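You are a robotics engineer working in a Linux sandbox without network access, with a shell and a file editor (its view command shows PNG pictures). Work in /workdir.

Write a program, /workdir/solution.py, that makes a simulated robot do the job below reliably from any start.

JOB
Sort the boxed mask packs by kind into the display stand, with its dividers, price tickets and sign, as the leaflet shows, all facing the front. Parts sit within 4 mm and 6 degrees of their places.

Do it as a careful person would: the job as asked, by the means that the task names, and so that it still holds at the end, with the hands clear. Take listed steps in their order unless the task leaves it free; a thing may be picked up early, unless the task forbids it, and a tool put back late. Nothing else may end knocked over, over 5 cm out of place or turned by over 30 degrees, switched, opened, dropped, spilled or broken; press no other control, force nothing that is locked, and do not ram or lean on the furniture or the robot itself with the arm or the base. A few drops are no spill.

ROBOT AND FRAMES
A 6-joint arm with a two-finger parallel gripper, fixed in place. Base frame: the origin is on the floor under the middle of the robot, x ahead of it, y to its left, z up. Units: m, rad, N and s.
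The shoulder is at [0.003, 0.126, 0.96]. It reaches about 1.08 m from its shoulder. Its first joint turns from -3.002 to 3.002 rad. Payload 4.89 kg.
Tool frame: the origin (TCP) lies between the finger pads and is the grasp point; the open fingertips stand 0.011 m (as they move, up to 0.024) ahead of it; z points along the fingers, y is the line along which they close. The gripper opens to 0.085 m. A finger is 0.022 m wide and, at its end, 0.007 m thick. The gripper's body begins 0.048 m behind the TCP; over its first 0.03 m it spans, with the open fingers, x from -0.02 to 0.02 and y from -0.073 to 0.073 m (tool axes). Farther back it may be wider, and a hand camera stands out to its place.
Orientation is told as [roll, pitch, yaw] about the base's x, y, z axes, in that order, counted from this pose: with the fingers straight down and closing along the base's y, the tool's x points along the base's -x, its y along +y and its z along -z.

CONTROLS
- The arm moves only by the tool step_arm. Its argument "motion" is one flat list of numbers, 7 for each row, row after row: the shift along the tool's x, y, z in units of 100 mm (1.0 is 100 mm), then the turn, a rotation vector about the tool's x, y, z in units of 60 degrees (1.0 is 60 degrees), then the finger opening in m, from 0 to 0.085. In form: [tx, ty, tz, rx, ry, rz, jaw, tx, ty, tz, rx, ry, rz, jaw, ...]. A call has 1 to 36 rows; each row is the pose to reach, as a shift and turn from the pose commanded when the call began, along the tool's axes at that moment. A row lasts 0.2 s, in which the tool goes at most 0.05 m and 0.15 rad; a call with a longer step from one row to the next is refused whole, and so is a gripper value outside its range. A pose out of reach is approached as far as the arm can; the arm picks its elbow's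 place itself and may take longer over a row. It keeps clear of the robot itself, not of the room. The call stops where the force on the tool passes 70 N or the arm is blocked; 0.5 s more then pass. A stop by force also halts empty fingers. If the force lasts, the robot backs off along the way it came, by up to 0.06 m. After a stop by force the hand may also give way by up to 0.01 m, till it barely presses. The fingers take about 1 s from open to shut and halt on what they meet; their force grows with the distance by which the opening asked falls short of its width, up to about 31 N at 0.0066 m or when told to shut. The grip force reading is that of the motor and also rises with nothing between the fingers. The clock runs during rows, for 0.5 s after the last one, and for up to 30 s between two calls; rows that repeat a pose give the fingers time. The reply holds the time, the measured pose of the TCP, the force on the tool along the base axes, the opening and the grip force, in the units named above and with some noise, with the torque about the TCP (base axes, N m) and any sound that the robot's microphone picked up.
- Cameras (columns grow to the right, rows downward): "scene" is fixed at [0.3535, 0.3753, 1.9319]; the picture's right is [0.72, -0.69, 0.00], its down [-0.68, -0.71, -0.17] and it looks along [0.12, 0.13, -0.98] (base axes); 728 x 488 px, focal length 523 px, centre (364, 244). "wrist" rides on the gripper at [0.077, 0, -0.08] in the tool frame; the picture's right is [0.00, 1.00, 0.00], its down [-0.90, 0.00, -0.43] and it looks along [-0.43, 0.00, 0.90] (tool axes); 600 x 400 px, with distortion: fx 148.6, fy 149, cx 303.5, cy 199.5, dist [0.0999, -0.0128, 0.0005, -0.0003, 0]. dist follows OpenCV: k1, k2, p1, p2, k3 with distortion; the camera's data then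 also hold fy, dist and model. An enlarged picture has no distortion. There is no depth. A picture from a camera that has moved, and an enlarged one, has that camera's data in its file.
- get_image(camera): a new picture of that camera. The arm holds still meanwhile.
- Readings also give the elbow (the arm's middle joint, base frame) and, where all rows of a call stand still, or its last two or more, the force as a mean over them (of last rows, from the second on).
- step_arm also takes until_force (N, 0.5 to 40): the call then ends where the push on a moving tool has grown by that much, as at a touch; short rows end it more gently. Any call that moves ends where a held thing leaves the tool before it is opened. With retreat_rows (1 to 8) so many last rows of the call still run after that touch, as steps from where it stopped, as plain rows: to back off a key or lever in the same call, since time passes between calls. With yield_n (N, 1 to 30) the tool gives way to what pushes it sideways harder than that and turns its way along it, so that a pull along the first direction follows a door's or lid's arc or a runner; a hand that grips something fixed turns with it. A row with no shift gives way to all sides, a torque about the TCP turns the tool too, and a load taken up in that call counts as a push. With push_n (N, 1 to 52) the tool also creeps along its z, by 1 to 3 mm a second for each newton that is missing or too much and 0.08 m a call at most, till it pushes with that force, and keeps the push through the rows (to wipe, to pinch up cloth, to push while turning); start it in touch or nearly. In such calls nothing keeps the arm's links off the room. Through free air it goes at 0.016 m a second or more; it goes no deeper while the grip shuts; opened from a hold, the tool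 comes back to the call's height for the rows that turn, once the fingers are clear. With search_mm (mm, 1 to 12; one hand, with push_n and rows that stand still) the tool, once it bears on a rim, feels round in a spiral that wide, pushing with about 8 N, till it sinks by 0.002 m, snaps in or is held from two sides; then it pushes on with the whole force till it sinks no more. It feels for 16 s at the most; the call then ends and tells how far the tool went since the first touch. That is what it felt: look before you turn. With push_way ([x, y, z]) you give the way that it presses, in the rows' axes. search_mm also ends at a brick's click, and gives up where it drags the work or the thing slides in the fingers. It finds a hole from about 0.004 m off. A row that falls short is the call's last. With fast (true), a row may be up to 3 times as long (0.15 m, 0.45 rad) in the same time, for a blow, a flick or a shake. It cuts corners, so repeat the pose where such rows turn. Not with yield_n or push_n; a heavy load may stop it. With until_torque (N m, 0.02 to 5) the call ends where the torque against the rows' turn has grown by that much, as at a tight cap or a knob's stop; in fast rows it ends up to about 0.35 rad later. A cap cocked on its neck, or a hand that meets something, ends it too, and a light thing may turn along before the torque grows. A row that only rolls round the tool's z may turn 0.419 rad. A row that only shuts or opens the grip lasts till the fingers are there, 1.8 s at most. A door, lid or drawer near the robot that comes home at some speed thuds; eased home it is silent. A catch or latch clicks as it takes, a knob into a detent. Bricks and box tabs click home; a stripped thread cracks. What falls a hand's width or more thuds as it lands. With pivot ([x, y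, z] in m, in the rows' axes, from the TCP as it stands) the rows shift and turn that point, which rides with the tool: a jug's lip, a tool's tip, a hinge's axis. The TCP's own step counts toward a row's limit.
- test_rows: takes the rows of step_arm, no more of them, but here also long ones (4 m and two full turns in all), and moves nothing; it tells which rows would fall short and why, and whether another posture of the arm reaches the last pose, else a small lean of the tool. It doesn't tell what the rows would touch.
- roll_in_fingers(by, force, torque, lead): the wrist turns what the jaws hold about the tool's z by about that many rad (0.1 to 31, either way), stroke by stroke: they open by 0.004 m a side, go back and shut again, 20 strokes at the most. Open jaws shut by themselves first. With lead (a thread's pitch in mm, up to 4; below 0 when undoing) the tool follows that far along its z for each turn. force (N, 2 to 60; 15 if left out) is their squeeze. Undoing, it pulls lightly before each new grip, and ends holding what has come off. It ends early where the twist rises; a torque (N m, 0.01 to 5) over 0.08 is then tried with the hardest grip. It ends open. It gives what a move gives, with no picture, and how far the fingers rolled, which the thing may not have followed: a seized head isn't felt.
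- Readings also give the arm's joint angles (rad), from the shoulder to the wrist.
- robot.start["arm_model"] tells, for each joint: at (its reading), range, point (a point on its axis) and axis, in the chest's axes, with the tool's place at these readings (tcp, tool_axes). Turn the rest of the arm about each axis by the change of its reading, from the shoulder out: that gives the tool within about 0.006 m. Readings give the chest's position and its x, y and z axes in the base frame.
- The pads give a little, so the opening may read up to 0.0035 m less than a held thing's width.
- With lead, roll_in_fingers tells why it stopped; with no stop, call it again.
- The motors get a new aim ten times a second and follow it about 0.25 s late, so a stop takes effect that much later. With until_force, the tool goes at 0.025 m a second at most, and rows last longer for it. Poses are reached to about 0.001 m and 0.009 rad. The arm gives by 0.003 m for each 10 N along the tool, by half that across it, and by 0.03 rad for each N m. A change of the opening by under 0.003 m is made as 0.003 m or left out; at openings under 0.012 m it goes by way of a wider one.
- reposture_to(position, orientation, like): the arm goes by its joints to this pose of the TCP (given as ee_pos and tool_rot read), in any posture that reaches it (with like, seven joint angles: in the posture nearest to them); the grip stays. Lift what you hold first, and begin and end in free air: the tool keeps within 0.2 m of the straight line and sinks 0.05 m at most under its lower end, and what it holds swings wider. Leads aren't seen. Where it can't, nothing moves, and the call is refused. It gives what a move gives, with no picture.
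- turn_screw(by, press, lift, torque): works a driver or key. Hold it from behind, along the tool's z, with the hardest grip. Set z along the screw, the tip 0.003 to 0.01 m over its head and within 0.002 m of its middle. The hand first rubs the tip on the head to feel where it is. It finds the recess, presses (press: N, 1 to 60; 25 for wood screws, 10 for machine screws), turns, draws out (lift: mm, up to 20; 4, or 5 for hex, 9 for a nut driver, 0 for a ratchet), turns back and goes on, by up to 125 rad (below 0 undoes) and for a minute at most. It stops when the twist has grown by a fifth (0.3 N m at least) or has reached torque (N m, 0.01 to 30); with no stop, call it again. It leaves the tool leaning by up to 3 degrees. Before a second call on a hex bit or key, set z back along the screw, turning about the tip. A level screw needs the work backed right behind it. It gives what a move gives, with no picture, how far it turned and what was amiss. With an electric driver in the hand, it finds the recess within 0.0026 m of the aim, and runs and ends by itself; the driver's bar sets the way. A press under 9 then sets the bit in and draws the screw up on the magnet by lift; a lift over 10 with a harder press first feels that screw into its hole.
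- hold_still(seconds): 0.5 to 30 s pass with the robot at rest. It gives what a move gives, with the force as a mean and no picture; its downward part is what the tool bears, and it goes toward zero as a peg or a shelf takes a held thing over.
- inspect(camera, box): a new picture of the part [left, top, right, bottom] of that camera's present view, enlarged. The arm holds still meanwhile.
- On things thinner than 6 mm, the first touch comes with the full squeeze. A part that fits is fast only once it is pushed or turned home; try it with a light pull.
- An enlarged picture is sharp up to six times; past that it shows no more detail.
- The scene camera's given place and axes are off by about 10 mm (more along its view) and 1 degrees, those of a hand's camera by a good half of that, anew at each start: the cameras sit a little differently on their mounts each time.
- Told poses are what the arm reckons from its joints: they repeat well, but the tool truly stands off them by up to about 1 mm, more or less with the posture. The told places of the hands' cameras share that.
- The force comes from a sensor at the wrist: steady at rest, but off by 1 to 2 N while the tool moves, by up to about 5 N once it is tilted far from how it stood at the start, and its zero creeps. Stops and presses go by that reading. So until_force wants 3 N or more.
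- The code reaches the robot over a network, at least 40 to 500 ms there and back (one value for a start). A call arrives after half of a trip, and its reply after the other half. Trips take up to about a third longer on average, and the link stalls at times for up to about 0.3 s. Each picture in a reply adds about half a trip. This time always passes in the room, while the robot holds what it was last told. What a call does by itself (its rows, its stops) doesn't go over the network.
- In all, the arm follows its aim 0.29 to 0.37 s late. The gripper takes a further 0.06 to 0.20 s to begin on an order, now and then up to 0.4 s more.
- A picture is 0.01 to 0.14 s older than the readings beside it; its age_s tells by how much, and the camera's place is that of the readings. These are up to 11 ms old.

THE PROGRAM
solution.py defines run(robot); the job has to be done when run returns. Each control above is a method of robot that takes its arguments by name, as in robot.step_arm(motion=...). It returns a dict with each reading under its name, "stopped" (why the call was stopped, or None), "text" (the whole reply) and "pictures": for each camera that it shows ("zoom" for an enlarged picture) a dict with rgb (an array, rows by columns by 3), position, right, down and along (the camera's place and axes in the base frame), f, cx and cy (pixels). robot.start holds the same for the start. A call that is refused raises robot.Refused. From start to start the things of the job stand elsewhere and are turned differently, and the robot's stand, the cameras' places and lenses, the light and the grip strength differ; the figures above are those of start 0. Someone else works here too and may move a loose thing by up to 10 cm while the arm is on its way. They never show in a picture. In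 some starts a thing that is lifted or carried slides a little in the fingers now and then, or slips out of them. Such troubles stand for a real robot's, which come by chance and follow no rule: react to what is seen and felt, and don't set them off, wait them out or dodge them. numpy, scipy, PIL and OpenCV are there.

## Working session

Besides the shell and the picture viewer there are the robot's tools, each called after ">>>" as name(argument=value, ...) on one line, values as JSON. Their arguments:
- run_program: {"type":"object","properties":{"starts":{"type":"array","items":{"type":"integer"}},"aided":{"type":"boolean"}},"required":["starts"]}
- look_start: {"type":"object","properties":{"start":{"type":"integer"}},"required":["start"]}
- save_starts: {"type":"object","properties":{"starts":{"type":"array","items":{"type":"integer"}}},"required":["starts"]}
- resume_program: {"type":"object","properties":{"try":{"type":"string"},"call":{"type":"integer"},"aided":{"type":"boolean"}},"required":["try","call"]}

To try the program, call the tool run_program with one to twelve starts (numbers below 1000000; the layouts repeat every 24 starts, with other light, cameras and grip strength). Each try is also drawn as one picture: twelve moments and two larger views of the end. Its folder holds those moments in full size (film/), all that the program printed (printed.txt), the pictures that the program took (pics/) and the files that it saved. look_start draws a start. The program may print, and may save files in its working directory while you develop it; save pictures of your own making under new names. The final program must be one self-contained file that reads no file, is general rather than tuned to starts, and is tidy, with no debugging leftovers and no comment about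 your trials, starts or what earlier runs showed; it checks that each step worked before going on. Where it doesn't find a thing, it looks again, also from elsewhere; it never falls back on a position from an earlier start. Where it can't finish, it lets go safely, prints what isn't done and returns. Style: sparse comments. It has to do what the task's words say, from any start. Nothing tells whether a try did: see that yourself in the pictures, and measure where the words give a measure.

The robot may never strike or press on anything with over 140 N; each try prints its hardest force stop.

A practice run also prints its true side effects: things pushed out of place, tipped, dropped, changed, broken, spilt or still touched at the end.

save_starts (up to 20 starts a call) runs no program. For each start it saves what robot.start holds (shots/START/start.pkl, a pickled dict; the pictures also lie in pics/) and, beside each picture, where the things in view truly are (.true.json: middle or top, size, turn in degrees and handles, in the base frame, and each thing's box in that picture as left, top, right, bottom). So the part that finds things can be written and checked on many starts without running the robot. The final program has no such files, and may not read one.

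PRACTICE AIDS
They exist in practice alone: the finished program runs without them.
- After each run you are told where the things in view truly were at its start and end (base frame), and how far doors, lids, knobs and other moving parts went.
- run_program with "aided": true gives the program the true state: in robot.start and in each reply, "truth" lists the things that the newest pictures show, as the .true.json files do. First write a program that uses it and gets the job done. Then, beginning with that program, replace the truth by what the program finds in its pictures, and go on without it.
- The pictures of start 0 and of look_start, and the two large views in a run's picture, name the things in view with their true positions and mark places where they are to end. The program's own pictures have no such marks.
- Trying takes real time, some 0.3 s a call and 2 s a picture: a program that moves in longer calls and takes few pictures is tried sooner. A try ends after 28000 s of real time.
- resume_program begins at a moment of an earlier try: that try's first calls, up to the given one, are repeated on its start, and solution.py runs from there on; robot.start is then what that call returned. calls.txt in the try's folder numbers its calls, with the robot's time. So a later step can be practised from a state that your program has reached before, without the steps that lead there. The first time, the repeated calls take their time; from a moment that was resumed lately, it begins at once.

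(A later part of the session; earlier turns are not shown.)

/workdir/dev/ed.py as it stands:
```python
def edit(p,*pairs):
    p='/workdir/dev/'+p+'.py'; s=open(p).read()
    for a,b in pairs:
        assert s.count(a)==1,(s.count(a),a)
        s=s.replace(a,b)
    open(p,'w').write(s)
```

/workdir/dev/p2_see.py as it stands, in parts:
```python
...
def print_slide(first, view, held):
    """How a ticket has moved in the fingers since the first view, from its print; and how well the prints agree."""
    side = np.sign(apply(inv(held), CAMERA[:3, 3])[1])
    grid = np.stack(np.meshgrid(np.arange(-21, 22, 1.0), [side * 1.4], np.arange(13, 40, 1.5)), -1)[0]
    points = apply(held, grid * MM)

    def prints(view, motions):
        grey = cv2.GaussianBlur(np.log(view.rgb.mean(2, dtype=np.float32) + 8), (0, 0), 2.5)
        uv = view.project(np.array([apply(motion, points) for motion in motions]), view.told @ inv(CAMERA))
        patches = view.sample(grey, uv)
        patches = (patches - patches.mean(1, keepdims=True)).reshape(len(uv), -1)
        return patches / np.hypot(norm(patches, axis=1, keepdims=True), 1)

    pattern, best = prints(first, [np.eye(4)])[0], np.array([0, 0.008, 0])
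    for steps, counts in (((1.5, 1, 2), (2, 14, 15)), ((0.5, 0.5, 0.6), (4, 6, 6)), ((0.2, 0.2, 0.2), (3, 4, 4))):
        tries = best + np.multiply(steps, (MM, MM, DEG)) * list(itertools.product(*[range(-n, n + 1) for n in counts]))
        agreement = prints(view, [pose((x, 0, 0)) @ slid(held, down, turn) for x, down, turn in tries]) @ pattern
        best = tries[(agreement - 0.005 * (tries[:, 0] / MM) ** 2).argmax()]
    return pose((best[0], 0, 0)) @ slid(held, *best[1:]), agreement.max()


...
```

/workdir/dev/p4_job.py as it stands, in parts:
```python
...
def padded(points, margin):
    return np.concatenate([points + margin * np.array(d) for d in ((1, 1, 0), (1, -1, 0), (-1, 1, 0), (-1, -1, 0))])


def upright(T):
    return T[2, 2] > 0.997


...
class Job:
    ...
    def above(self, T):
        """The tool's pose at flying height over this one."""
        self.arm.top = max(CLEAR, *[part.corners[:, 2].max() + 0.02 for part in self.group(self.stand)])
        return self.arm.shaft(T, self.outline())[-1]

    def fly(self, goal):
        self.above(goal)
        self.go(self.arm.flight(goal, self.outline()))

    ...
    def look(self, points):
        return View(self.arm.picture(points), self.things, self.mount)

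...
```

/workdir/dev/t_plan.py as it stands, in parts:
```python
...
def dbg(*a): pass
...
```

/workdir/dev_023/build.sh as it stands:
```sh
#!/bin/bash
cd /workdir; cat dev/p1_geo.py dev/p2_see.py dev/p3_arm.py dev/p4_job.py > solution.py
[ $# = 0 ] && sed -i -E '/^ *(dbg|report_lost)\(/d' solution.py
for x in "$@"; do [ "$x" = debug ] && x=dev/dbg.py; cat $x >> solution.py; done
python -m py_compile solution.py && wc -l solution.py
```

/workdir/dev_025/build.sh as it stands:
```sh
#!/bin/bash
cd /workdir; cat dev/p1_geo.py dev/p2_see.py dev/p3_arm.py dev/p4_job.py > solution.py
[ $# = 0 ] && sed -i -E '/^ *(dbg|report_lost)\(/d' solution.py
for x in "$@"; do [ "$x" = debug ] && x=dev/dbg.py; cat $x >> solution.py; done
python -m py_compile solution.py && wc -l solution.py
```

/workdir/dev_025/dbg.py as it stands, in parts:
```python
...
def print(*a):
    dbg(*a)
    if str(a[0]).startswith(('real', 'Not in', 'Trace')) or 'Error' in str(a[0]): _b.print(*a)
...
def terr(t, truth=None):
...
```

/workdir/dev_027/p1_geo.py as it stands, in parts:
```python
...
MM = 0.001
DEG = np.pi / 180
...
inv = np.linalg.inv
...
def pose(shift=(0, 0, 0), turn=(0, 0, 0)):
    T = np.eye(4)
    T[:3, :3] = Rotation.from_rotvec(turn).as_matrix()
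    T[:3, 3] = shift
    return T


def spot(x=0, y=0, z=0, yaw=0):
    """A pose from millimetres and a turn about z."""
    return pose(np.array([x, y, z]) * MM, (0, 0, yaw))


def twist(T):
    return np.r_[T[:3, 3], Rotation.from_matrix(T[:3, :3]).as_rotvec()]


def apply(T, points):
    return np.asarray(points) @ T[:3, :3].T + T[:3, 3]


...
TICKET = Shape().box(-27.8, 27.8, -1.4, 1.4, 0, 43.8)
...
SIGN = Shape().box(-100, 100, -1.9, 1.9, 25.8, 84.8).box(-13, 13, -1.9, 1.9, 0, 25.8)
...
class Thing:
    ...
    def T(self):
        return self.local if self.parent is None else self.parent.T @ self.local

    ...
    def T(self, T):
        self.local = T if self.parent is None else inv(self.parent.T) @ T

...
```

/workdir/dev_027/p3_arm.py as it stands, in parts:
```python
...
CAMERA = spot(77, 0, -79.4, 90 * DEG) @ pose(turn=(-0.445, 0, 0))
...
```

```bash
cd /workdir; python - <<'E'
import sys; sys.path.insert(0,'/workdir/dev')
from ed import edit
edit('p4_job',("""        if part is self.sign and abs(apply(inv(held) @ CAMERA, self.mount[:3, 3])[0]) < 0.103:
""","""        if part is self.sign:
"""),("""        for margin in (0.018, 0.05):
            views = []
            for x, y in ((0.03, -0.12), (-0.02, -0.06), (0, 0)):
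""","""        asides = ((0.03, -0.12), (-0.02, -0.06))
        for margin, detour in ((0.018, ()), (0.018, asides), (0.05, asides)):
            views = []
            for x, y in (*detour, (0, 0)):
"""),("""            dbg("gauge", np.round(off[[2, 4]] / (-MM, DEG), 1), round(score, 1), ftr(terr(part)))
            if score > 0.9:
                part.local = slide @ held if abs(off[2]) > 3.2 * MM or abs(off[4]) > 1.3 * DEG else held
                return
""","""            dbg("gauge" if detour else "glance", np.round(off[[2, 4]] / (-MM, DEG), 1), round(score, 1), ftr(terr(part)))
            moved = abs(off[2]) > 3.2 * MM or abs(off[4]) > 1.3 * DEG
            # One background is enough to show that nothing has changed, but not to measure a slide.
            if score > (0.9 if detour else 2.5) and (detour or not moved):
                part.local = slide @ held if moved else held
                return
"""))
E
grep -n "def check_hold" -A36 dev/p4_job.py; (timeout 500 python dev/t_find.py 028 145:165 145:168 140 141:106 148 146:136 142:111 141:136 | cut -c1-130)
```

```text
405:    def check_hold(self, part, goal):
406-        """Finds how a part has slid in the fingers, and brings it over its goal."""
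407-        first, held = self.gripped
408-        if part.shape is TICKET:
409-            self.fly(self.above(goal @ inv(part.local)))
410-            view = self.look(padded(apply(part.T, np.r_[TICKET.corners, TICKET.corners - (0, 0, 0.015)]), 0.008))
411-            slide, agreement = print_slide(first, view, held)
412-            dbg("   print slide", np.round(twist(slide) / np.repeat((MM, DEG), 3), 1), round(agreement, 2), ftr(terr(part)))
413-            if agreement > 0.8 and upright(goal) and abs(apply(inv(held), CAMERA[:3, 3])[1]) > 0.04:
414-                part.local = slide @ held
415-            return
416-        if part is self.sign:
417-            # With its narrow side out of sight, a slide of the sign can only be felt as it is lowered.
418-            self.fly(self.above(goal @ inv(held)))
419-            return
420-        corners = np.r_[near_corners(part), near_corners(part) - (0, 0, 0.02)]
421-        corners = np.r_[apply(held, corners), apply(part.local, corners)]
422-        asides = ((0.03, -0.12), (-0.02, -0.06))
423-        for margin, detour in ((0.018, ()), (0.018, asides), (0.05, asides)):
424-            views = []
425-            for x, y in (*detour, (0, 0)):
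426-                T = pose(self.stand.T[:3, :3] @ (x, y, 0)) @ self.above(goal @ inv(part.local))
427-                self.fly(self.above(self.arm.roomy(T)))
428-                views.append(self.look(padded(apply(self.arm.hand.T, corners), margin)))
429-            for view in views:
430-                view.T = views[-1].T
431-            slide, score = gauge_slide(views, part, held)
432-            off = twist(inv(held) @ slide @ held @ pose(part.shape.middle)) - np.r_[part.shape.middle, 0, 0, 0]
433-            dbg("gauge" if detour else "glance", np.round(off[[2, 4]] / (-MM, DEG), 1), round(score, 1), ftr(terr(part)))
434-            moved = abs(off[2]) > 3.2 * MM or abs(off[4]) > 1.3 * DEG
435-            # One background is enough to show that nothing has changed, but not to measure a slide.
436-            if score > (0.9 if detour else 2.5) and (detour or not moved):
437-                part.local = slide @ held if moved else held
438-                return
439-
440-    def rim(self, part, goal, margin):
441-        """The height of the highest thing within a margin round the foot of a part that is lowered to this pose."""
140:111 kids r0.12 true [-135  -36   30] tilt 11: rack err [-1  0  2] tilt 8 [0.98] 1s
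141:106 cloth r0.12 true [ 45 -35  30] tilt 11: rack err [ 0 -1  0] tilt 10 [1.04] 1s
141:136 pale r0.12 true [137 -28  23] tilt 78: None err [ 0 -1  0] tilt 78 [np.float64(0.95)] 12s
142:111 kids r0.12 true [-133  -28   18] tilt 57: None err [ 1 -1  2] tilt 61 [np.float64(0.87)] 13s
145:165 pale r0.12 true [136 -42  29] tilt 11: rack err [-1  0  0] tilt 11 [0.95] 1s
145:168 pale r0.16 true [136 -42  29] tilt 11: rack err [-1  0  1] tilt 11 [0.99] 1s
146:136 pink r0.12 true [-135  -38   29] tilt 180: None err [-1  1  0] tilt 1 [np.float64(0.93)] 17s
148:27 divider r0.12 true [-37 -10  40] tilt 127: NOT SEEN [0.05] 16s
148:30 divider r0.16 true [-38 -10  40] tilt 127: None err [1 0 6] tilt 116 WRONG [np.float64(0.96)] 24s
148:118 pale r0.12 true [ 52 156  31] tilt 0: stand err [0 0 0] tilt 0 [1.03] 1s
148:122 pink r0.12 true [-46 -41  29] tilt 11: rack err [1 0 1] tilt 10 [0.94] 1s
148:125 pink r0.16 true [-44 -42  29] tilt 11: rack err [ 1 -1  1] tilt 10 [0.96] 1s
```

```bash
cd /workdir; python - <<'E'
import sys; sys.path.insert(0,'/workdir/dev')
from ed import edit
edit('p4_job',('''        if part.shape is TICKET:
            self.fly(self.above(goal @ inv(part.local)))
            view = self.look(padded(apply(part.T, np.r_[TICKET.corners, TICKET.corners - (0, 0, 0.015)]), 0.008))
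            slide, agreement = print_slide(first, view, held)
            dbg("   print slide", np.round(twist(slide) / np.repeat((MM, DEG), 3), 1), round(agreement, 2), ftr(terr(part)))
            if agreement > 0.8 and upright(goal) and abs(apply(inv(held), CAMERA[:3, 3])[1]) > 0.04:
                part.local = slide @ held
            return
        if part is self.sign:
            # With its narrow side out of sight, a slide of the sign can only be felt as it is lowered.
            self.fly(self.above(goal @ inv(held)))
            return
''','''        if part.shape in (TICKET, SIGN):
            self.fly(self.above(goal @ inv(part.local)))
            # A slide shows in a ticket's print; where that is out of sight, it is felt as the part is lowered.
            if part.shape is TICKET and upright(goal) and apply(inv(held), CAMERA[:3, 3])[1] < -0.04:
                view = self.look(padded(apply(part.T, np.r_[TICKET.corners, TICKET.corners - (0, 0, 0.015)]), 0.008))
                slide, agreement = print_slide(first, view, held)
                dbg("   print slide", np.round(twist(slide) / np.repeat((MM, DEG), 3), 1), round(agreement, 2), ftr(terr(part)))
                if agreement > 0.8:
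                    part.local = slide @ held
            return
'''))
edit('p2_see',('''    side = np.sign(apply(inv(held), CAMERA[:3, 3])[1])
    grid = np.stack(np.meshgrid(np.arange(-21, 22, 1.0), [side * 1.4], np.arange(13, 40, 1.5)), -1)[0]
''','''    grid = np.stack(np.meshgrid(np.arange(-21, 22, 1.0), [-1.4], np.arange(13, 40, 1.5)), -1)[0]
'''))
E
cat dev/events.py | head -50; ls dev/*.py | tr '\n' ' '; git -C /workdir status 2>/dev/null | head -2; grep -l "wob" dev/*.py
```

```text
# events.py RUN [starts]: everything that wasn't plain, one line per start
import sys,re,glob
for d in sorted(glob.glob(f'/workdir/runs/{sys.argv[1]}_*')):
    if sys.argv[2:] and d.split('start')[1] not in sys.argv[2:]: continue
    o=''; cur=''; said=False
    def add(t):
        global o,said
        o+=('' if said else ' |'+cur)+' '+t; said=True
    for l in open(d+'/dbg.txt'):
        w=l.split(); num=lambda s:[float(x) for x in re.findall(r'-?\d+\.?\d*(?:e[+-]\d+)?',s)]
        if l.startswith('==='): cur=w[1][:3]+w[2][:2]+('' if w[3]=='stand' else '>'+w[3]); said=False
        elif l.startswith('gauge'):
            a=num(l)
            if abs(a[0])>3.2 or abs(a[1])>1.3 or a[2]<1.3: add(f'g{a[0]:g}/{a[1]:g}/{a[2]:g}')
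        elif l.startswith('   print slide'):
            a=num(l)
            if max(abs(a[0]),abs(a[2]),abs(a[4]))>1.5 or a[6]<0.8: add(f'p{a[0]:g}/{a[2]:g}/{a[4]:g}/{a[6]:g}')
        elif l.startswith('seated'):
            a=num(l)
            if abs(a[2])>3: add(f's{a[2]:.0f}'+(f'({a[6]:g},{a[7]:g},{a[8]:g})' if len(a)>8 and abs(a[6])<30 else ''))
        elif l.startswith('   probe'): add('P'+w[2])
        elif l.startswith('   found'): add(f'found {w[1]} {w[2]}')
        elif l[0] not in ' [' and not l.startswith(('grip','scene','mount','real','LOST')): add('"'+re.sub(r'\b(a|the|is|to|be|of|there|in|its|on|out) ','',l.strip())[:36]+'"')
    print(d[14:],o)
dev/calls.py dev/carries.py dev/clean_020.py dev/clean_024.py dev/clean_027.py dev/dbg.py dev/ed.py dev/ends.py dev/events.py dev/fdata.py dev/fitmodel.py dev/gdata.py dev/geo.py dev/gstat.py dev/gviews.py dev/held.py dev/moved.py dev/odd.py dev/outs.py dev/ov.py dev/p1_geo.py dev/p2_see.py dev/p3_arm.py dev/p4_job.py dev/pics.py dev/short.py dev/slides.py dev/slips.py dev/t_apart.py dev/t_face.py dev/t_find.py dev/t_flat.py dev/t_gauge.py dev/t_hold.py dev/t_lying.py dev/t_paint.py dev/t_plan.py dev/t_prof.py dev/t_route.py dev/t_scene.py dev/t_sees.py dev/t_sign.py dev/t_why.py dev/tick.py dev/wob.py dev/x_drop.py dev/x_grip.py dev/x_reach.py dev/wob.py
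```

```bash
cd /workdir; cat > dev/x_move.py <<'E'

_rng = np.random.default_rng(int(_time.time() * 1e6) % 1000003); _pick0, _put0 = Job.pick, Job.put
_when = set(_rng.choice(40, 3, replace=False)); _count = [0]
def _shift(job, holder):
    _count[0] += 1
    if _count[0] - 1 in _when and holder is not None:
        a, r, t = _rng.uniform(0, 6.28), _rng.uniform(0.01, 0.1), _rng.uniform(-15, 15)
        d = r * np.array([np.cos(a), np.sin(a), 0])
        if d @ holder.T[:3, 3] > 0: d = -d
        holder.T = pose(d) @ holder.T @ spot(yaw=t * DEG); print(f"SHIFTED {holder.name} {1000 * r:.0f}mm {t:.0f}deg")
def _pick(self, part, grasp):
    _shift(self, part.parent); _pick0(self, part, grasp)
    if part is self.sign and not hasattr(self, '_slid'):
        self._slid = d = _rng.uniform(6, 14); part.local = part.local @ spot(z=d); self.gripped = None, part.local; print(f"SLID sign {d:.0f}")
def _put(self, part, holder, place, seat):
    _shift(self, holder); _put0(self, part, holder, place, seat)
Job.pick, Job.put = _pick, _put
_run2 = run
def run(robot):
    _run2(robot); raise RuntimeError('stress build')
E
python - <<'E'
s=open('/workdir/dev/events.py').read()
s=s.replace("        elif l.startswith('gauge'):\n","        elif l.startswith('glance'): pass\n        elif l.startswith('gauge'):\n")
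open('/workdir/dev/events.py','w').write(s)
E
dev/build.sh debug dev/x_move.py
```

```text
1614 solution.py
```

>>> run_program(starts=[149,150,151,159,161,164,166,168], aided=true)

```text
start 149: the program crashed; ended at 849 s after 359 calls; force stops 0; side effects: none; picture: runs/029_start149/film.png
truly, at the start (base frame, m): mask display stand middle [0.442, 0.671, 0.835], turned -46.0 degrees; lane divider middle [0.205, 0.608, 0.803], turned -135.0 degrees; lane divider middle [0.29, 0.523, 0.803], turned -135.0 degrees; lane divider middle [0.375, 0.438, 0.803], turned -135.0 degrees; black price ticket middle [0.295, 0.465, 0.769], turned -45.0 degrees; green price ticket middle [0.168, 0.592, 0.769], turned -45.0 degrees; white price ticket middle [0.359, 0.401, 0.769], turned -45.0 degrees; pink price ticket middle [0.231, 0.528, 0.769], turned -45.0 degrees; mask sign middle [0.317, 0.55, 0.791], turned -45.0 degrees; boxed kids mask pack middle [0.065, 0.765, 0.811], turned -53.0 degrees; boxed cloth mask pack middle [0.099, 0.791, 0.811], turned -53.0 degrees; boxed pale mask pack middle [0.134, 0.817, 0.811], turned -53.0 degrees; boxed cloth mask pack middle [0.168, 0.843, 0.811], turned 127.0 degrees; boxed kids mask pack middle [0.202, 0.869, 0.811], turned -53.0 degrees; boxed cloth mask pack middle [0.236, 0.895, 0.811], turned -53.0 degrees; boxed pink mask pack middle [0.514, 0.326, 0.811], turned -42.0 degrees
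truly, at the end (base frame, m): mask display stand middle [0.442, 0.671, 0.835], turned -46.0 degrees; lane divider middle [0.374, 0.748, 0.804], turned -47.0 degrees; lane divider middle [0.444, 0.673, 0.804], turned -47.0 degrees; lane divider middle [0.515, 0.6, 0.804], turned -47.0 degrees; black price ticket middle [0.277, 0.726, 0.772], turned -46.0 degrees; green price ticket middle [0.348, 0.652, 0.772], turned -46.0 degrees; white price ticket middle [0.419, 0.579, 0.772], turned -46.0 degrees; pink price ticket middle [0.489, 0.505, 0.772], turned -46.0 degrees; mask sign middle [0.501, 0.728, 0.947], turned -47.0 degrees; boxed kids mask pack middle [0.409, 0.71, 0.837], turned -47.0 degrees; boxed cloth mask pack middle [0.366, 0.81, 0.859], turned -47.0 degrees; boxed pale mask pack middle [0.479, 0.637, 0.837], turned -47.0 degrees; boxed cloth mask pack middle [0.31, 0.758, 0.815], turned -47.0 degrees; boxed kids mask pack middle [0.382, 0.682, 0.815], turned -46.0 degrees; boxed cloth mask pack middle [0.338, 0.783, 0.837], turned -47.0 degrees; boxed pink mask pack middle [0.578, 0.59, 0.859], turned -47.0 degrees
real 1009s cpu 47s calls 359 views 110 robot time 848.4
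Traceback (most recent call last):
  File "solution.py", line 1614, in run
    _run2(robot); raise RuntimeError('stress build')
                  ^^^^^^^^^^^^^^^^^^^^^^^^^^^^^^^^^^
RuntimeError: stress build

start 150: the program crashed; ended at 760 s after 351 calls; force stops 0; side effects: none; picture: runs/029_start150/film.png
truly, at the start (base frame, m): mask display stand middle [0.489, 0.58, 0.835], turned -48.0 degrees; lane divider middle [0.269, 0.538, 0.803], turned -138.0 degrees; lane divider middle [0.348, 0.448, 0.803], turned -138.0 degrees; lane divider middle [0.428, 0.358, 0.803], turned -138.0 degrees; black price ticket middle [0.35, 0.389, 0.769], turned -48.0 degrees; green price ticket middle [0.23, 0.524, 0.769], turned -48.0 degrees; white price ticket middle [0.409, 0.322, 0.769], turned -48.0 degrees; pink price ticket middle [0.29, 0.457, 0.769], turned -48.0 degrees; mask sign middle [0.377, 0.473, 0.791], turned -48.0 degrees; boxed kids mask pack middle [0.147, 0.682, 0.811], turned -50.0 degrees; boxed cloth mask pack middle [0.18, 0.71, 0.811], turned -50.0 degrees; boxed pale mask pack middle [0.213, 0.737, 0.811], turned -50.0 degrees; boxed cloth mask pack middle [0.246, 0.764, 0.811], turned 130.0 degrees; boxed kids mask pack middle [0.28, 0.792, 0.811], turned -50.0 degrees; boxed cloth mask pack middle [0.313, 0.819, 0.811], turned -50.0 degrees; boxed pink mask pack middle [0.601, 0.236, 0.811], turned -46.0 degrees
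truly, at the end (base frame, m): mask display stand middle [0.489, 0.58, 0.835], turned -48.0 degrees; lane divider middle [0.423, 0.658, 0.804], turned -48.0 degrees; lane divider middle [0.491, 0.581, 0.804], turned -48.0 degrees; lane divider middle [0.56, 0.506, 0.804], turned -48.0 degrees; black price ticket middle [0.326, 0.64, 0.772], turned -48.0 degrees; green price ticket middle [0.395, 0.564, 0.772], turned -48.0 degrees; white price ticket middle [0.463, 0.488, 0.772], turned -48.0 degrees; pink price ticket middle [0.532, 0.412, 0.772], turned -48.0 degrees; mask sign middle [0.551, 0.635, 0.947], turned -48.0 degrees; boxed kids mask pack middle [0.487, 0.645, 0.859], turned -48.0 degrees; boxed cloth mask pack middle [0.418, 0.721, 0.859], turned -48.0 degrees; boxed pale mask pack middle [0.555, 0.569, 0.859], turned -48.0 degrees; boxed cloth mask pack middle [0.361, 0.67, 0.815], turned -48.0 degrees; boxed kids mask pack middle [0.43, 0.594, 0.815], turned -48.0 degrees; boxed cloth mask pack middle [0.389, 0.696, 0.837], turned -48.0 degrees; boxed pink mask pack middle [0.623, 0.493, 0.859], turned -48.0 degrees
real 909s cpu 47s calls 351 views 107 robot time 759.9
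Traceback (most recent call last):
  File "solution.py", line 1614, in run
    _run2(robot); raise RuntimeError('stress build')
                  ^^^^^^^^^^^^^^^^^^^^^^^^^^^^^^^^^^
RuntimeError: stress build

start 151: the program crashed; ended at 803 s after 365 calls; force stops 0; side effects: none; picture: runs/029_start151/film.png
truly, at the start (base frame, m): mask display stand middle [0.534, 0.624, 0.835], turned -48.0 degrees; lane divider middle [0.323, 0.583, 0.803], turned -134.0 degrees; lane divider middle [0.409, 0.499, 0.803], turned -134.0 degrees; lane divider middle [0.494, 0.415, 0.803], turned -134.0 degrees; black price ticket middle [0.414, 0.44, 0.769], turned -44.0 degrees; green price ticket middle [0.286, 0.566, 0.769], turned -44.0 degrees; white price ticket middle [0.479, 0.377, 0.769], turned -44.0 degrees; pink price ticket middle [0.35, 0.503, 0.769], turned -44.0 degrees; mask sign middle [0.435, 0.526, 0.791], turned -44.0 degrees; boxed kids mask pack middle [0.181, 0.728, 0.811], turned -49.0 degrees; boxed cloth mask pack middle [0.213, 0.756, 0.811], turned -49.0 degrees; boxed pale mask pack middle [0.246, 0.784, 0.811], turned -49.0 degrees; boxed cloth mask pack middle [0.279, 0.812, 0.811], turned 131.0 degrees; boxed kids mask pack middle [0.311, 0.84, 0.811], turned -49.0 degrees; boxed cloth mask pack middle [0.344, 0.868, 0.811], turned -49.0 degrees; boxed pink mask pack middle [0.633, 0.255, 0.811], turned -38.0 degrees
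truly, at the end (base frame, m): mask display stand middle [0.534, 0.624, 0.835], turned -48.0 degrees; lane divider middle [0.469, 0.702, 0.804], turned -47.0 degrees; lane divider middle [0.605, 0.55, 0.804], turned -48.0 degrees; lane divider middle [0.537, 0.627, 0.804], turned -48.0 degrees; black price ticket middle [0.372, 0.683, 0.772], turned -47.0 degrees; green price ticket middle [0.44, 0.608, 0.772], turned -49.0 degrees; white price ticket middle [0.509, 0.532, 0.772], turned -48.0 degrees; pink price ticket middle [0.578, 0.456, 0.772], turned -48.0 degrees; mask sign middle [0.595, 0.68, 0.947], turned -47.0 degrees; boxed kids mask pack middle [0.531, 0.689, 0.859], turned -47.0 degrees; boxed cloth mask pack middle [0.462, 0.766, 0.859], turned -48.0 degrees; boxed pale mask pack middle [0.601, 0.614, 0.859], turned -48.0 degrees; boxed cloth mask pack middle [0.405, 0.713, 0.815], turned -48.0 degrees; boxed kids mask pack middle [0.474, 0.638, 0.815], turned -47.0 degrees; boxed cloth mask pack middle [0.434, 0.74, 0.837], turned -48.0 degrees; boxed pink mask pack middle [0.667, 0.539, 0.859], turned -48.0 degrees
real 972s cpu 47s calls 365 views 111 robot time 802.8
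Traceback (most recent call last):
  File "solution.py", line 1614, in run
    _run2(robot); raise RuntimeError('stress build')
                  ^^^^^^^^^^^^^^^^^^^^^^^^^^^^^^^^^^
RuntimeError: stress build

start 159: the program crashed; ended at 891 s after 403 calls; force stops 0; side effects: none; picture: runs/029_start159/film.png
truly, at the start (base frame, m): mask display stand middle [0.488, 0.725, 0.835], turned -48.0 degrees; lane divider middle [0.251, 0.654, 0.803], turned -134.0 degrees; lane divider middle [0.338, 0.571, 0.803], turned -134.0 degrees; lane divider middle [0.425, 0.488, 0.803], turned -134.0 degrees; black price ticket middle [0.344, 0.512, 0.769], turned -44.0 degrees; green price ticket middle [0.214, 0.637, 0.769], turned -44.0 degrees; white price ticket middle [0.409, 0.45, 0.769], turned -44.0 degrees; pink price ticket middle [0.279, 0.574, 0.769], turned -44.0 degrees; mask sign middle [0.364, 0.598, 0.791], turned -44.0 degrees; boxed kids mask pack middle [0.097, 0.777, 0.811], turned -35.0 degrees; boxed cloth mask pack middle [0.122, 0.812, 0.811], turned -35.0 degrees; boxed pale mask pack middle [0.147, 0.847, 0.811], turned -35.0 degrees; boxed cloth mask pack middle [0.172, 0.882, 0.811], turned 145.0 degrees; boxed kids mask pack middle [0.196, 0.917, 0.811], turned -35.0 degrees; boxed cloth mask pack middle [0.221, 0.952, 0.811], turned -35.0 degrees; boxed pink mask pack middle [0.574, 0.336, 0.811], turned -37.0 degrees
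truly, at the end (base frame, m): mask display stand middle [0.488, 0.725, 0.835], turned -48.0 degrees; lane divider middle [0.423, 0.804, 0.804], turned -48.0 degrees; lane divider middle [0.489, 0.727, 0.804], turned -48.0 degrees; lane divider middle [0.558, 0.651, 0.804], turned -48.0 degrees; black price ticket middle [0.325, 0.786, 0.772], turned -48.0 degrees; green price ticket middle [0.394, 0.709, 0.772], turned -48.0 degrees; white price ticket middle [0.461, 0.633, 0.772], turned -48.0 degrees; pink price ticket middle [0.529, 0.556, 0.772], turned -48.0 degrees; mask sign middle [0.55, 0.78, 0.947], turned -48.0 degrees; boxed kids mask pack middle [0.457, 0.766, 0.837], turned -48.0 degrees; boxed cloth mask pack middle [0.418, 0.867, 0.859], turned -48.0 degrees; boxed pale mask pack middle [0.524, 0.688, 0.837], turned -48.0 degrees; boxed cloth mask pack middle [0.359, 0.816, 0.815], turned -48.0 degrees; boxed kids mask pack middle [0.428, 0.741, 0.815], turned -48.0 degrees; boxed cloth mask pack middle [0.388, 0.844, 0.837], turned -48.0 degrees; boxed pink mask pack middle [0.619, 0.638, 0.859], turned -47.0 degrees
real 1075s cpu 51s calls 403 views 126 robot time 890.8
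Traceback (most recent call last):
  File "solution.py", line 1614, in run
    _run2(robot); raise RuntimeError('stress build')
                  ^^^^^^^^^^^^^^^^^^^^^^^^^^^^^^^^^^
RuntimeError: stress build

start 161: the program crashed; ended at 1004 s after 454 calls; force stops 0; side effects: none; picture: runs/029_start161/film.png
truly, at the start (base frame, m): mask display stand middle [0.441, 0.755, 0.835], turned -50.0 degrees; lane divider middle [0.198, 0.674, 0.803], turned -134.0 degrees; lane divider middle [0.284, 0.59, 0.803], turned -134.0 degrees; lane divider middle [0.371, 0.507, 0.803], turned -134.0 degrees; black price ticket middle [0.29, 0.532, 0.769], turned -44.0 degrees; green price ticket middle [0.161, 0.657, 0.769], turned -44.0 degrees; white price ticket middle [0.355, 0.469, 0.769], turned -44.0 degrees; pink price ticket middle [0.225, 0.594, 0.769], turned -44.0 degrees; mask sign middle [0.311, 0.618, 0.791], turned -44.0 degrees; boxed kids mask pack middle [0.076, 0.818, 0.811], turned -38.0 degrees; boxed cloth mask pack middle [0.103, 0.852, 0.811], turned -38.0 degrees; boxed pale mask pack middle [0.129, 0.885, 0.811], turned -38.0 degrees; boxed cloth mask pack middle [0.156, 0.919, 0.811], turned 142.0 degrees; boxed kids mask pack middle [0.183, 0.953, 0.811], turned -38.0 degrees; boxed cloth mask pack middle [0.209, 0.986, 0.811], turned -38.0 degrees; boxed pink mask pack middle [0.5, 0.406, 0.811], turned -56.0 degrees
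truly, at the end (base frame, m): mask display stand middle [0.441, 0.755, 0.835], turned -50.0 degrees; lane divider middle [0.379, 0.835, 0.804], turned -50.0 degrees; lane divider middle [0.444, 0.757, 0.804], turned -50.0 degrees; lane divider middle [0.509, 0.68, 0.804], turned -50.0 degrees; black price ticket middle [0.28, 0.82, 0.772], turned -50.0 degrees; green price ticket middle [0.346, 0.742, 0.772], turned -50.0 degrees; white price ticket middle [0.412, 0.665, 0.772], turned -49.0 degrees; pink price ticket middle [0.478, 0.586, 0.772], turned -50.0 degrees; mask sign middle [0.503, 0.808, 0.947], turned -50.0 degrees; boxed kids mask pack middle [0.411, 0.795, 0.837], turned -50.0 degrees; boxed cloth mask pack middle [0.345, 0.874, 0.837], turned -50.0 degrees; boxed pale mask pack middle [0.477, 0.718, 0.837], turned -50.0 degrees; boxed cloth mask pack middle [0.372, 0.899, 0.859], turned -49.0 degrees; boxed kids mask pack middle [0.382, 0.771, 0.815], turned -50.0 degrees; boxed cloth mask pack middle [0.314, 0.849, 0.815], turned -50.0 degrees; boxed pink mask pack middle [0.572, 0.667, 0.859], turned -49.0 degrees
real 1250s cpu 64s calls 454 views 145 robot time 1004.0
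Traceback (most recent call last):
  File "solution.py", line 1614, in run
    _run2(robot); raise RuntimeError('stress build')
                  ^^^^^^^^^^^^^^^^^^^^^^^^^^^^^^^^^^
RuntimeError: stress build

start 164: the program crashed; ended at 939 s after 359 calls; force stops 0; side effects: none; picture: runs/029_start164/film.png
truly, at the start (base frame, m): mask display stand middle [0.509, 0.684, 0.835], turned -46.0 degrees; lane divider middle [0.311, 0.643, 0.803], turned -135.0 degrees; lane divider middle [0.396, 0.559, 0.803], turned -135.0 degrees; lane divider middle [0.481, 0.474, 0.803], turned -135.0 degrees; black price ticket middle [0.401, 0.5, 0.769], turned -45.0 degrees; green price ticket middle [0.274, 0.627, 0.769], turned -45.0 degrees; white price ticket middle [0.465, 0.436, 0.769], turned -45.0 degrees; pink price ticket middle [0.337, 0.564, 0.769], turned -45.0 degrees; mask sign middle [0.423, 0.585, 0.791], turned -45.0 degrees; boxed kids mask pack middle [0.144, 0.821, 0.811], turned -50.0 degrees; boxed cloth mask pack middle [0.177, 0.849, 0.811], turned -50.0 degrees; boxed pale mask pack middle [0.209, 0.877, 0.811], turned -50.0 degrees; boxed cloth mask pack middle [0.242, 0.905, 0.811], turned 130.0 degrees; boxed kids mask pack middle [0.275, 0.933, 0.811], turned -50.0 degrees; boxed cloth mask pack middle [0.307, 0.961, 0.811], turned -50.0 degrees; boxed pink mask pack middle [0.649, 0.317, 0.811], turned -39.0 degrees
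truly, at the end (base frame, m): mask display stand middle [0.509, 0.684, 0.835], turned -46.0 degrees; lane divider middle [0.44, 0.759, 0.804], turned -45.0 degrees; lane divider middle [0.512, 0.686, 0.804], turned -45.0 degrees; lane divider middle [0.583, 0.613, 0.804], turned -45.0 degrees; black price ticket middle [0.344, 0.737, 0.772], turned -46.0 degrees; green price ticket middle [0.416, 0.663, 0.772], turned -46.0 degrees; white price ticket middle [0.488, 0.591, 0.772], turned -45.0 degrees; pink price ticket middle [0.559, 0.518, 0.772], turned -45.0 degrees; mask sign middle [0.568, 0.742, 0.947], turned -46.0 degrees; boxed kids mask pack middle [0.476, 0.721, 0.837], turned -45.0 degrees; boxed cloth mask pack middle [0.432, 0.822, 0.859], turned -45.0 degrees; boxed pale mask pack middle [0.547, 0.648, 0.837], turned -45.0 degrees; boxed cloth mask pack middle [0.376, 0.768, 0.815], turned -45.0 degrees; boxed kids mask pack middle [0.448, 0.697, 0.815], turned -45.0 degrees; boxed cloth mask pack middle [0.407, 0.794, 0.837], turned -45.0 degrees; boxed pink mask pack middle [0.646, 0.602, 0.859], turned -45.0 degrees
real 1104s cpu 49s calls 359 views 110 robot time 938.4
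Traceback (most recent call last):
  File "solution.py", line 1614, in run
    _run2(robot); raise RuntimeError('stress build')
                  ^^^^^^^^^^^^^^^^^^^^^^^^^^^^^^^^^^
RuntimeError: stress build

start 166: the program crashed; ended at 925 s after 440 calls; force stops 0; side effects: none; picture: runs/029_start166/film.png
truly, at the start (base frame, m): mask display stand middle [0.583, 0.662, 0.835], turned -46.0 degrees; lane divider middle [0.346, 0.606, 0.803], turned -131.0 degrees; lane divider middle [0.436, 0.527, 0.803], turned -131.0 degrees; lane divider middle [0.527, 0.448, 0.803], turned -131.0 degrees; black price ticket middle [0.445, 0.469, 0.769], turned -41.0 degrees; green price ticket middle [0.31, 0.587, 0.769], turned -41.0 degrees; white price ticket middle [0.513, 0.41, 0.769], turned -41.0 degrees; pink price ticket middle [0.378, 0.528, 0.769], turned -41.0 degrees; mask sign middle [0.461, 0.556, 0.791], turned -41.0 degrees; boxed kids mask pack middle [0.211, 0.737, 0.811], turned -43.0 degrees; boxed cloth mask pack middle [0.24, 0.769, 0.811], turned -43.0 degrees; boxed pale mask pack middle [0.27, 0.8, 0.811], turned -43.0 degrees; boxed cloth mask pack middle [0.3, 0.831, 0.811], turned 137.0 degrees; boxed kids mask pack middle [0.329, 0.862, 0.811], turned -43.0 degrees; boxed cloth mask pack middle [0.359, 0.893, 0.811], turned -43.0 degrees; boxed pink mask pack middle [0.645, 0.328, 0.811], turned -50.0 degrees
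truly, at the end (base frame, m): mask display stand middle [0.583, 0.662, 0.835], turned -46.0 degrees; lane divider middle [0.514, 0.736, 0.804], turned -46.0 degrees; lane divider middle [0.656, 0.589, 0.804], turned -46.0 degrees; lane divider middle [0.585, 0.663, 0.804], turned -46.0 degrees; black price ticket middle [0.419, 0.715, 0.772], turned -45.0 degrees; green price ticket middle [0.489, 0.641, 0.772], turned -46.0 degrees; white price ticket middle [0.56, 0.568, 0.772], turned -46.0 degrees; pink price ticket middle [0.631, 0.495, 0.772], turned -46.0 degrees; mask sign middle [0.641, 0.718, 0.947], turned -46.0 degrees; boxed kids mask pack middle [0.577, 0.725, 0.859], turned -46.0 degrees; boxed cloth mask pack middle [0.506, 0.798, 0.859], turned -46.0 degrees; boxed pale mask pack middle [0.648, 0.651, 0.859], turned -45.0 degrees; boxed cloth mask pack middle [0.451, 0.746, 0.815], turned -46.0 degrees; boxed kids mask pack middle [0.523, 0.672, 0.815], turned -46.0 degrees; boxed cloth mask pack middle [0.478, 0.774, 0.837], turned -46.0 degrees; boxed pink mask pack middle [0.718, 0.579, 0.859], turned -46.0 degrees
real 1170s cpu 77s calls 440 views 138 robot time 925.5
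Traceback (most recent call last):
  File "solution.py", line 1614, in run
    _run2(robot); raise RuntimeError('stress build')
                  ^^^^^^^^^^^^^^^^^^^^^^^^^^^^^^^^^^
RuntimeError: stress build

start 168: the program crashed; ended at 1056 s after 473 calls; force stops 0; side effects: none; picture: runs/029_start168/film.png
truly, at the start (base frame, m): mask display stand middle [0.536, 0.712, 0.835], turned -44.0 degrees; lane divider middle [0.324, 0.654, 0.803], turned -134.0 degrees; lane divider middle [0.41, 0.57, 0.803], turned -134.0 degrees; lane divider middle [0.496, 0.486, 0.803], turned -134.0 degrees; black price ticket middle [0.415, 0.512, 0.769], turned -44.0 degrees; green price ticket middle [0.287, 0.638, 0.769], turned -44.0 degrees; white price ticket middle [0.48, 0.449, 0.769], turned -44.0 degrees; pink price ticket middle [0.351, 0.575, 0.769], turned -44.0 degrees; mask sign middle [0.437, 0.598, 0.791], turned -44.0 degrees; boxed kids mask pack middle [0.142, 0.817, 0.811], turned -53.0 degrees; boxed cloth mask pack middle [0.177, 0.842, 0.811], turned -53.0 degrees; boxed pale mask pack middle [0.211, 0.868, 0.811], turned -53.0 degrees; boxed cloth mask pack middle [0.246, 0.894, 0.811], turned 127.0 degrees; boxed kids mask pack middle [0.28, 0.919, 0.811], turned -53.0 degrees; boxed cloth mask pack middle [0.315, 0.945, 0.811], turned -53.0 degrees; boxed pink mask pack middle [0.629, 0.35, 0.811], turned -51.0 degrees
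truly, at the end (base frame, m): mask display stand middle [0.536, 0.712, 0.835], turned -44.0 degrees; lane divider middle [0.465, 0.785, 0.804], turned -44.0 degrees; lane divider middle [0.537, 0.713, 0.804], turned -44.0 degrees; lane divider middle [0.612, 0.643, 0.804], turned -44.0 degrees; black price ticket middle [0.369, 0.76, 0.772], turned -44.0 degrees; green price ticket middle [0.443, 0.689, 0.772], turned -44.0 degrees; white price ticket middle [0.516, 0.619, 0.772], turned -44.0 degrees; pink price ticket middle [0.589, 0.547, 0.772], turned -44.0 degrees; mask sign middle [0.593, 0.77, 0.947], turned -44.0 degrees; boxed kids mask pack middle [0.502, 0.749, 0.837], turned -44.0 degrees; boxed cloth mask pack middle [0.454, 0.847, 0.859], turned -44.0 degrees; boxed pale mask pack middle [0.576, 0.678, 0.837], turned -44.0 degrees; boxed cloth mask pack middle [0.402, 0.794, 0.815], turned -44.0 degrees; boxed kids mask pack middle [0.475, 0.722, 0.815], turned -44.0 degrees; boxed cloth mask pack middle [0.427, 0.821, 0.837], turned -44.0 degrees; boxed pink mask pack middle [0.674, 0.634, 0.859], turned -44.0 degrees
real 1325s cpu 60s calls 473 views 149 robot time 1056.1
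Traceback (most recent call last):
  File "solution.py", line 1614, in run
    _run2(robot); raise RuntimeError('stress build')
                  ^^^^^^^^^^^^^^^^^^^^^^^^^^^^^^^^^^
RuntimeError: stress build
```

```bash
cd /workdir && dev/build.sh && wc -l solution.py && awk 'length>120' solution.py | wc -l && python -m pyflakes solution.py 2>&1 | head; cat dev/build.sh; python dev/events.py 029 | head -80
```

```text
1498 solution.py
1498 solution.py
0
python3.13: No module named pyflakes
#!/bin/bash
cd /workdir; cat dev/p1_geo.py dev/p2_see.py dev/p3_arm.py dev/p4_job.py > solution.py
[ $# = 0 ] && sed -i -E '/^ *(dbg|report_lost)\(/d' solution.py
for x in "$@"; do [ "$x" = debug ] && x=dev/dbg.py; cat $x >> solution.py; done
python -m py_compile solution.py && wc -l solution.py
029_start149  |divdi "SHIFTED stand 74mm 1deg" |paccl g4.5/0.3/2.8 |pacpa g3.5/0/2.9 |pacpa "SHIFTED tray 15mm -0deg" "tray had looked for" |ticcl P-7.2 |ticki P-7.2 |ticpa P-7.3 |ticpi P-6.4 |sigsi "SHIFTED rack 26mm -2deg" "rack had looked for" |sigsi "SLID sign 13" s14(-0.9,-0.3,-12.4)
029_start150  |packi "SHIFTED stand 11mm -4deg" |pacpi "SHIFTED tray 21mm 1deg" "tray had looked for" |ticcl P-6.8 |ticki P-7.6 |ticpa "SHIFTED rack 40mm 3deg" "rack had looked for" |ticpa P-7.8 |ticpi P-7.3 |sigsi "SLID sign 9" s10(0,1.1,-10.3)
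029_start151  |divdi "SHIFTED rack 52mm -9deg" "rack had looked for" |packi "SHIFTED tray 16mm -14deg" "tray had looked for" |ticcl P-7.2 |ticki "ticket slipped fingers" found 0.93 rack |ticki P-7.4 |ticpa P-6.6 |ticpi "SHIFTED rack 51mm -9deg" "rack had looked for" |ticpi P-7.7 |sigsi "SLID sign 13" s14(-0.5,-0.2,-13.1)
029_start159  |divdi "SHIFTED stand 32mm -10deg" s32(0.4,0.7,-6.7) g7.2/4/2.2 s5(3.2,-0.1,-4.9) |divdi "divider slipped fingers" found 0.99 rack |packi "SHIFTED stand 75mm -2deg" g5.5/0/2.8 |pacpa "SHIFTED tray 29mm -7deg" "tray had looked for" |ticcl P-6.9 |ticki P-7.8 |ticpa P-7.0 |ticpi P-0.5 P-0.0 P-7.1 |sigsi "SLID sign 13" s14(-1,0.9,-12.6)
029_start161  | "arm was stopped way" |divdi "SHIFTED rack 13mm 8deg" "rack had looked for" |divdi s4(-0.4,-0.8,-3.1) |paccl>tray "SHIFTED tray 91mm -7deg" "tray had looked for" |packi "SHIFTED tray 32mm -9deg" "tray had looked for" |packi g12.5/0.2/2.6 s70(-1.8,-0.9,4.1) g16.5/-0.2/2.3 s122(-3.5,-0.8,7.6) g15.5/-0.2/2.5 s123(-3.2,-0.6,6.6) g15.5/-0.2/2.5 s124(-2.6,-0.1,6.5) g16.5/-0.2/2.4 s69(-3.8,0,3.9) g22.5/-0.2/3.3 s118(-4.3,-0.3,10.3) "pack won't go in" g24/-0.1/1.5 s-8(-5.6,-0.6,12.4) |packi s7(1,-0.5,-7.6) |ticcl p0.8/3.6/-0.2/0.98 P-6.8 |ticki P-7.6 |ticpa P-7.2 |ticpi P-7.1 |sigsi "SLID sign 10" s12(0.3,-0.4,-10.2)
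029_start164  |divdi "SHIFTED rack 91mm 14deg" "rack had looked for" |pacpi "SHIFTED stand 88mm -1deg" |ticcl P-7.2 |ticki P-6.8 |ticpa "SHIFTED rack 95mm 6deg" "rack had looked for" |ticpa P-7.1 |ticpi P-7.7 |sigsi "SLID sign 9" s10(-0.2,-1.1,-8.6)
029_start166  |divdi s5(-1.1,0.4,-4.2) |paccl g5.5/0.6/3 |paccl s4(-1.5,-0.7,-4.2) |packi "SHIFTED stand 52mm -2deg" g3.5/0.1/2.8 g7.5/0.6/2 s4(0.9,-0.6,-4.8) |packi g4.5/0.1/3.2 |pacpa g6.5/0.1/3.2 |pacpa g7/0.2/2.8 |pacpi "SHIFTED tray 34mm -14deg" "tray had looked for" |pacpi "SHIFTED tray 41mm 6deg" "pack not where it was" found 0.48 tray "pack not seen" found 0.71 None |pacpi "tray had looked for" |ticcl P-6.7 |ticki P-7.2 |ticpa P-7.5 |ticpi P-7.1 |sigsi "SLID sign 11" s6(0,0.1,-11.8) s6(-0.1,0.3,-12.1) s19(0.5,-0.4,-11.5) s6(0.1,-0.9,-11.2) s18(-0.4,-0.4,-11.7) s19(-0.6,-0.9,-12.2) "sign won't go in" s11(-0.1,0.4,-11.4)
029_start168  |divdi "SHIFTED stand 59mm -2deg" |paccl g10.5/0.7/2.2 |paccl "SHIFTED stand 90mm -9deg" g24.2/12.1/2.2 "pack has turned too far fingers" s6(-0.7,-0.9,-5.9) |paccl g5.5/0.4/2.8 |pacpi "pack slipped fingers" found 1.04 tray |ticcl "SHIFTED rack 76mm -14deg" "rack had looked for" |ticcl P-6.8 |ticki "ticket slipped fingers" found 1.01 rack |ticki P-6.9 |ticpa P-7.3 |ticpi P-6.4 |sigsi "SLID sign 13" s8(1.2,-0.2,-14.1) s8(0.9,0.4,-13.3) s23(1.5,-0,-13.7) s8(1,0.6,-13) s21(0.5,0.2,-13.5) s21(0.7,-0.4,-13.7) "sign won't go in" s12(0.8,0.7,-12.2) |sigsi "sign not where it was put" found 0.94 stand
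```

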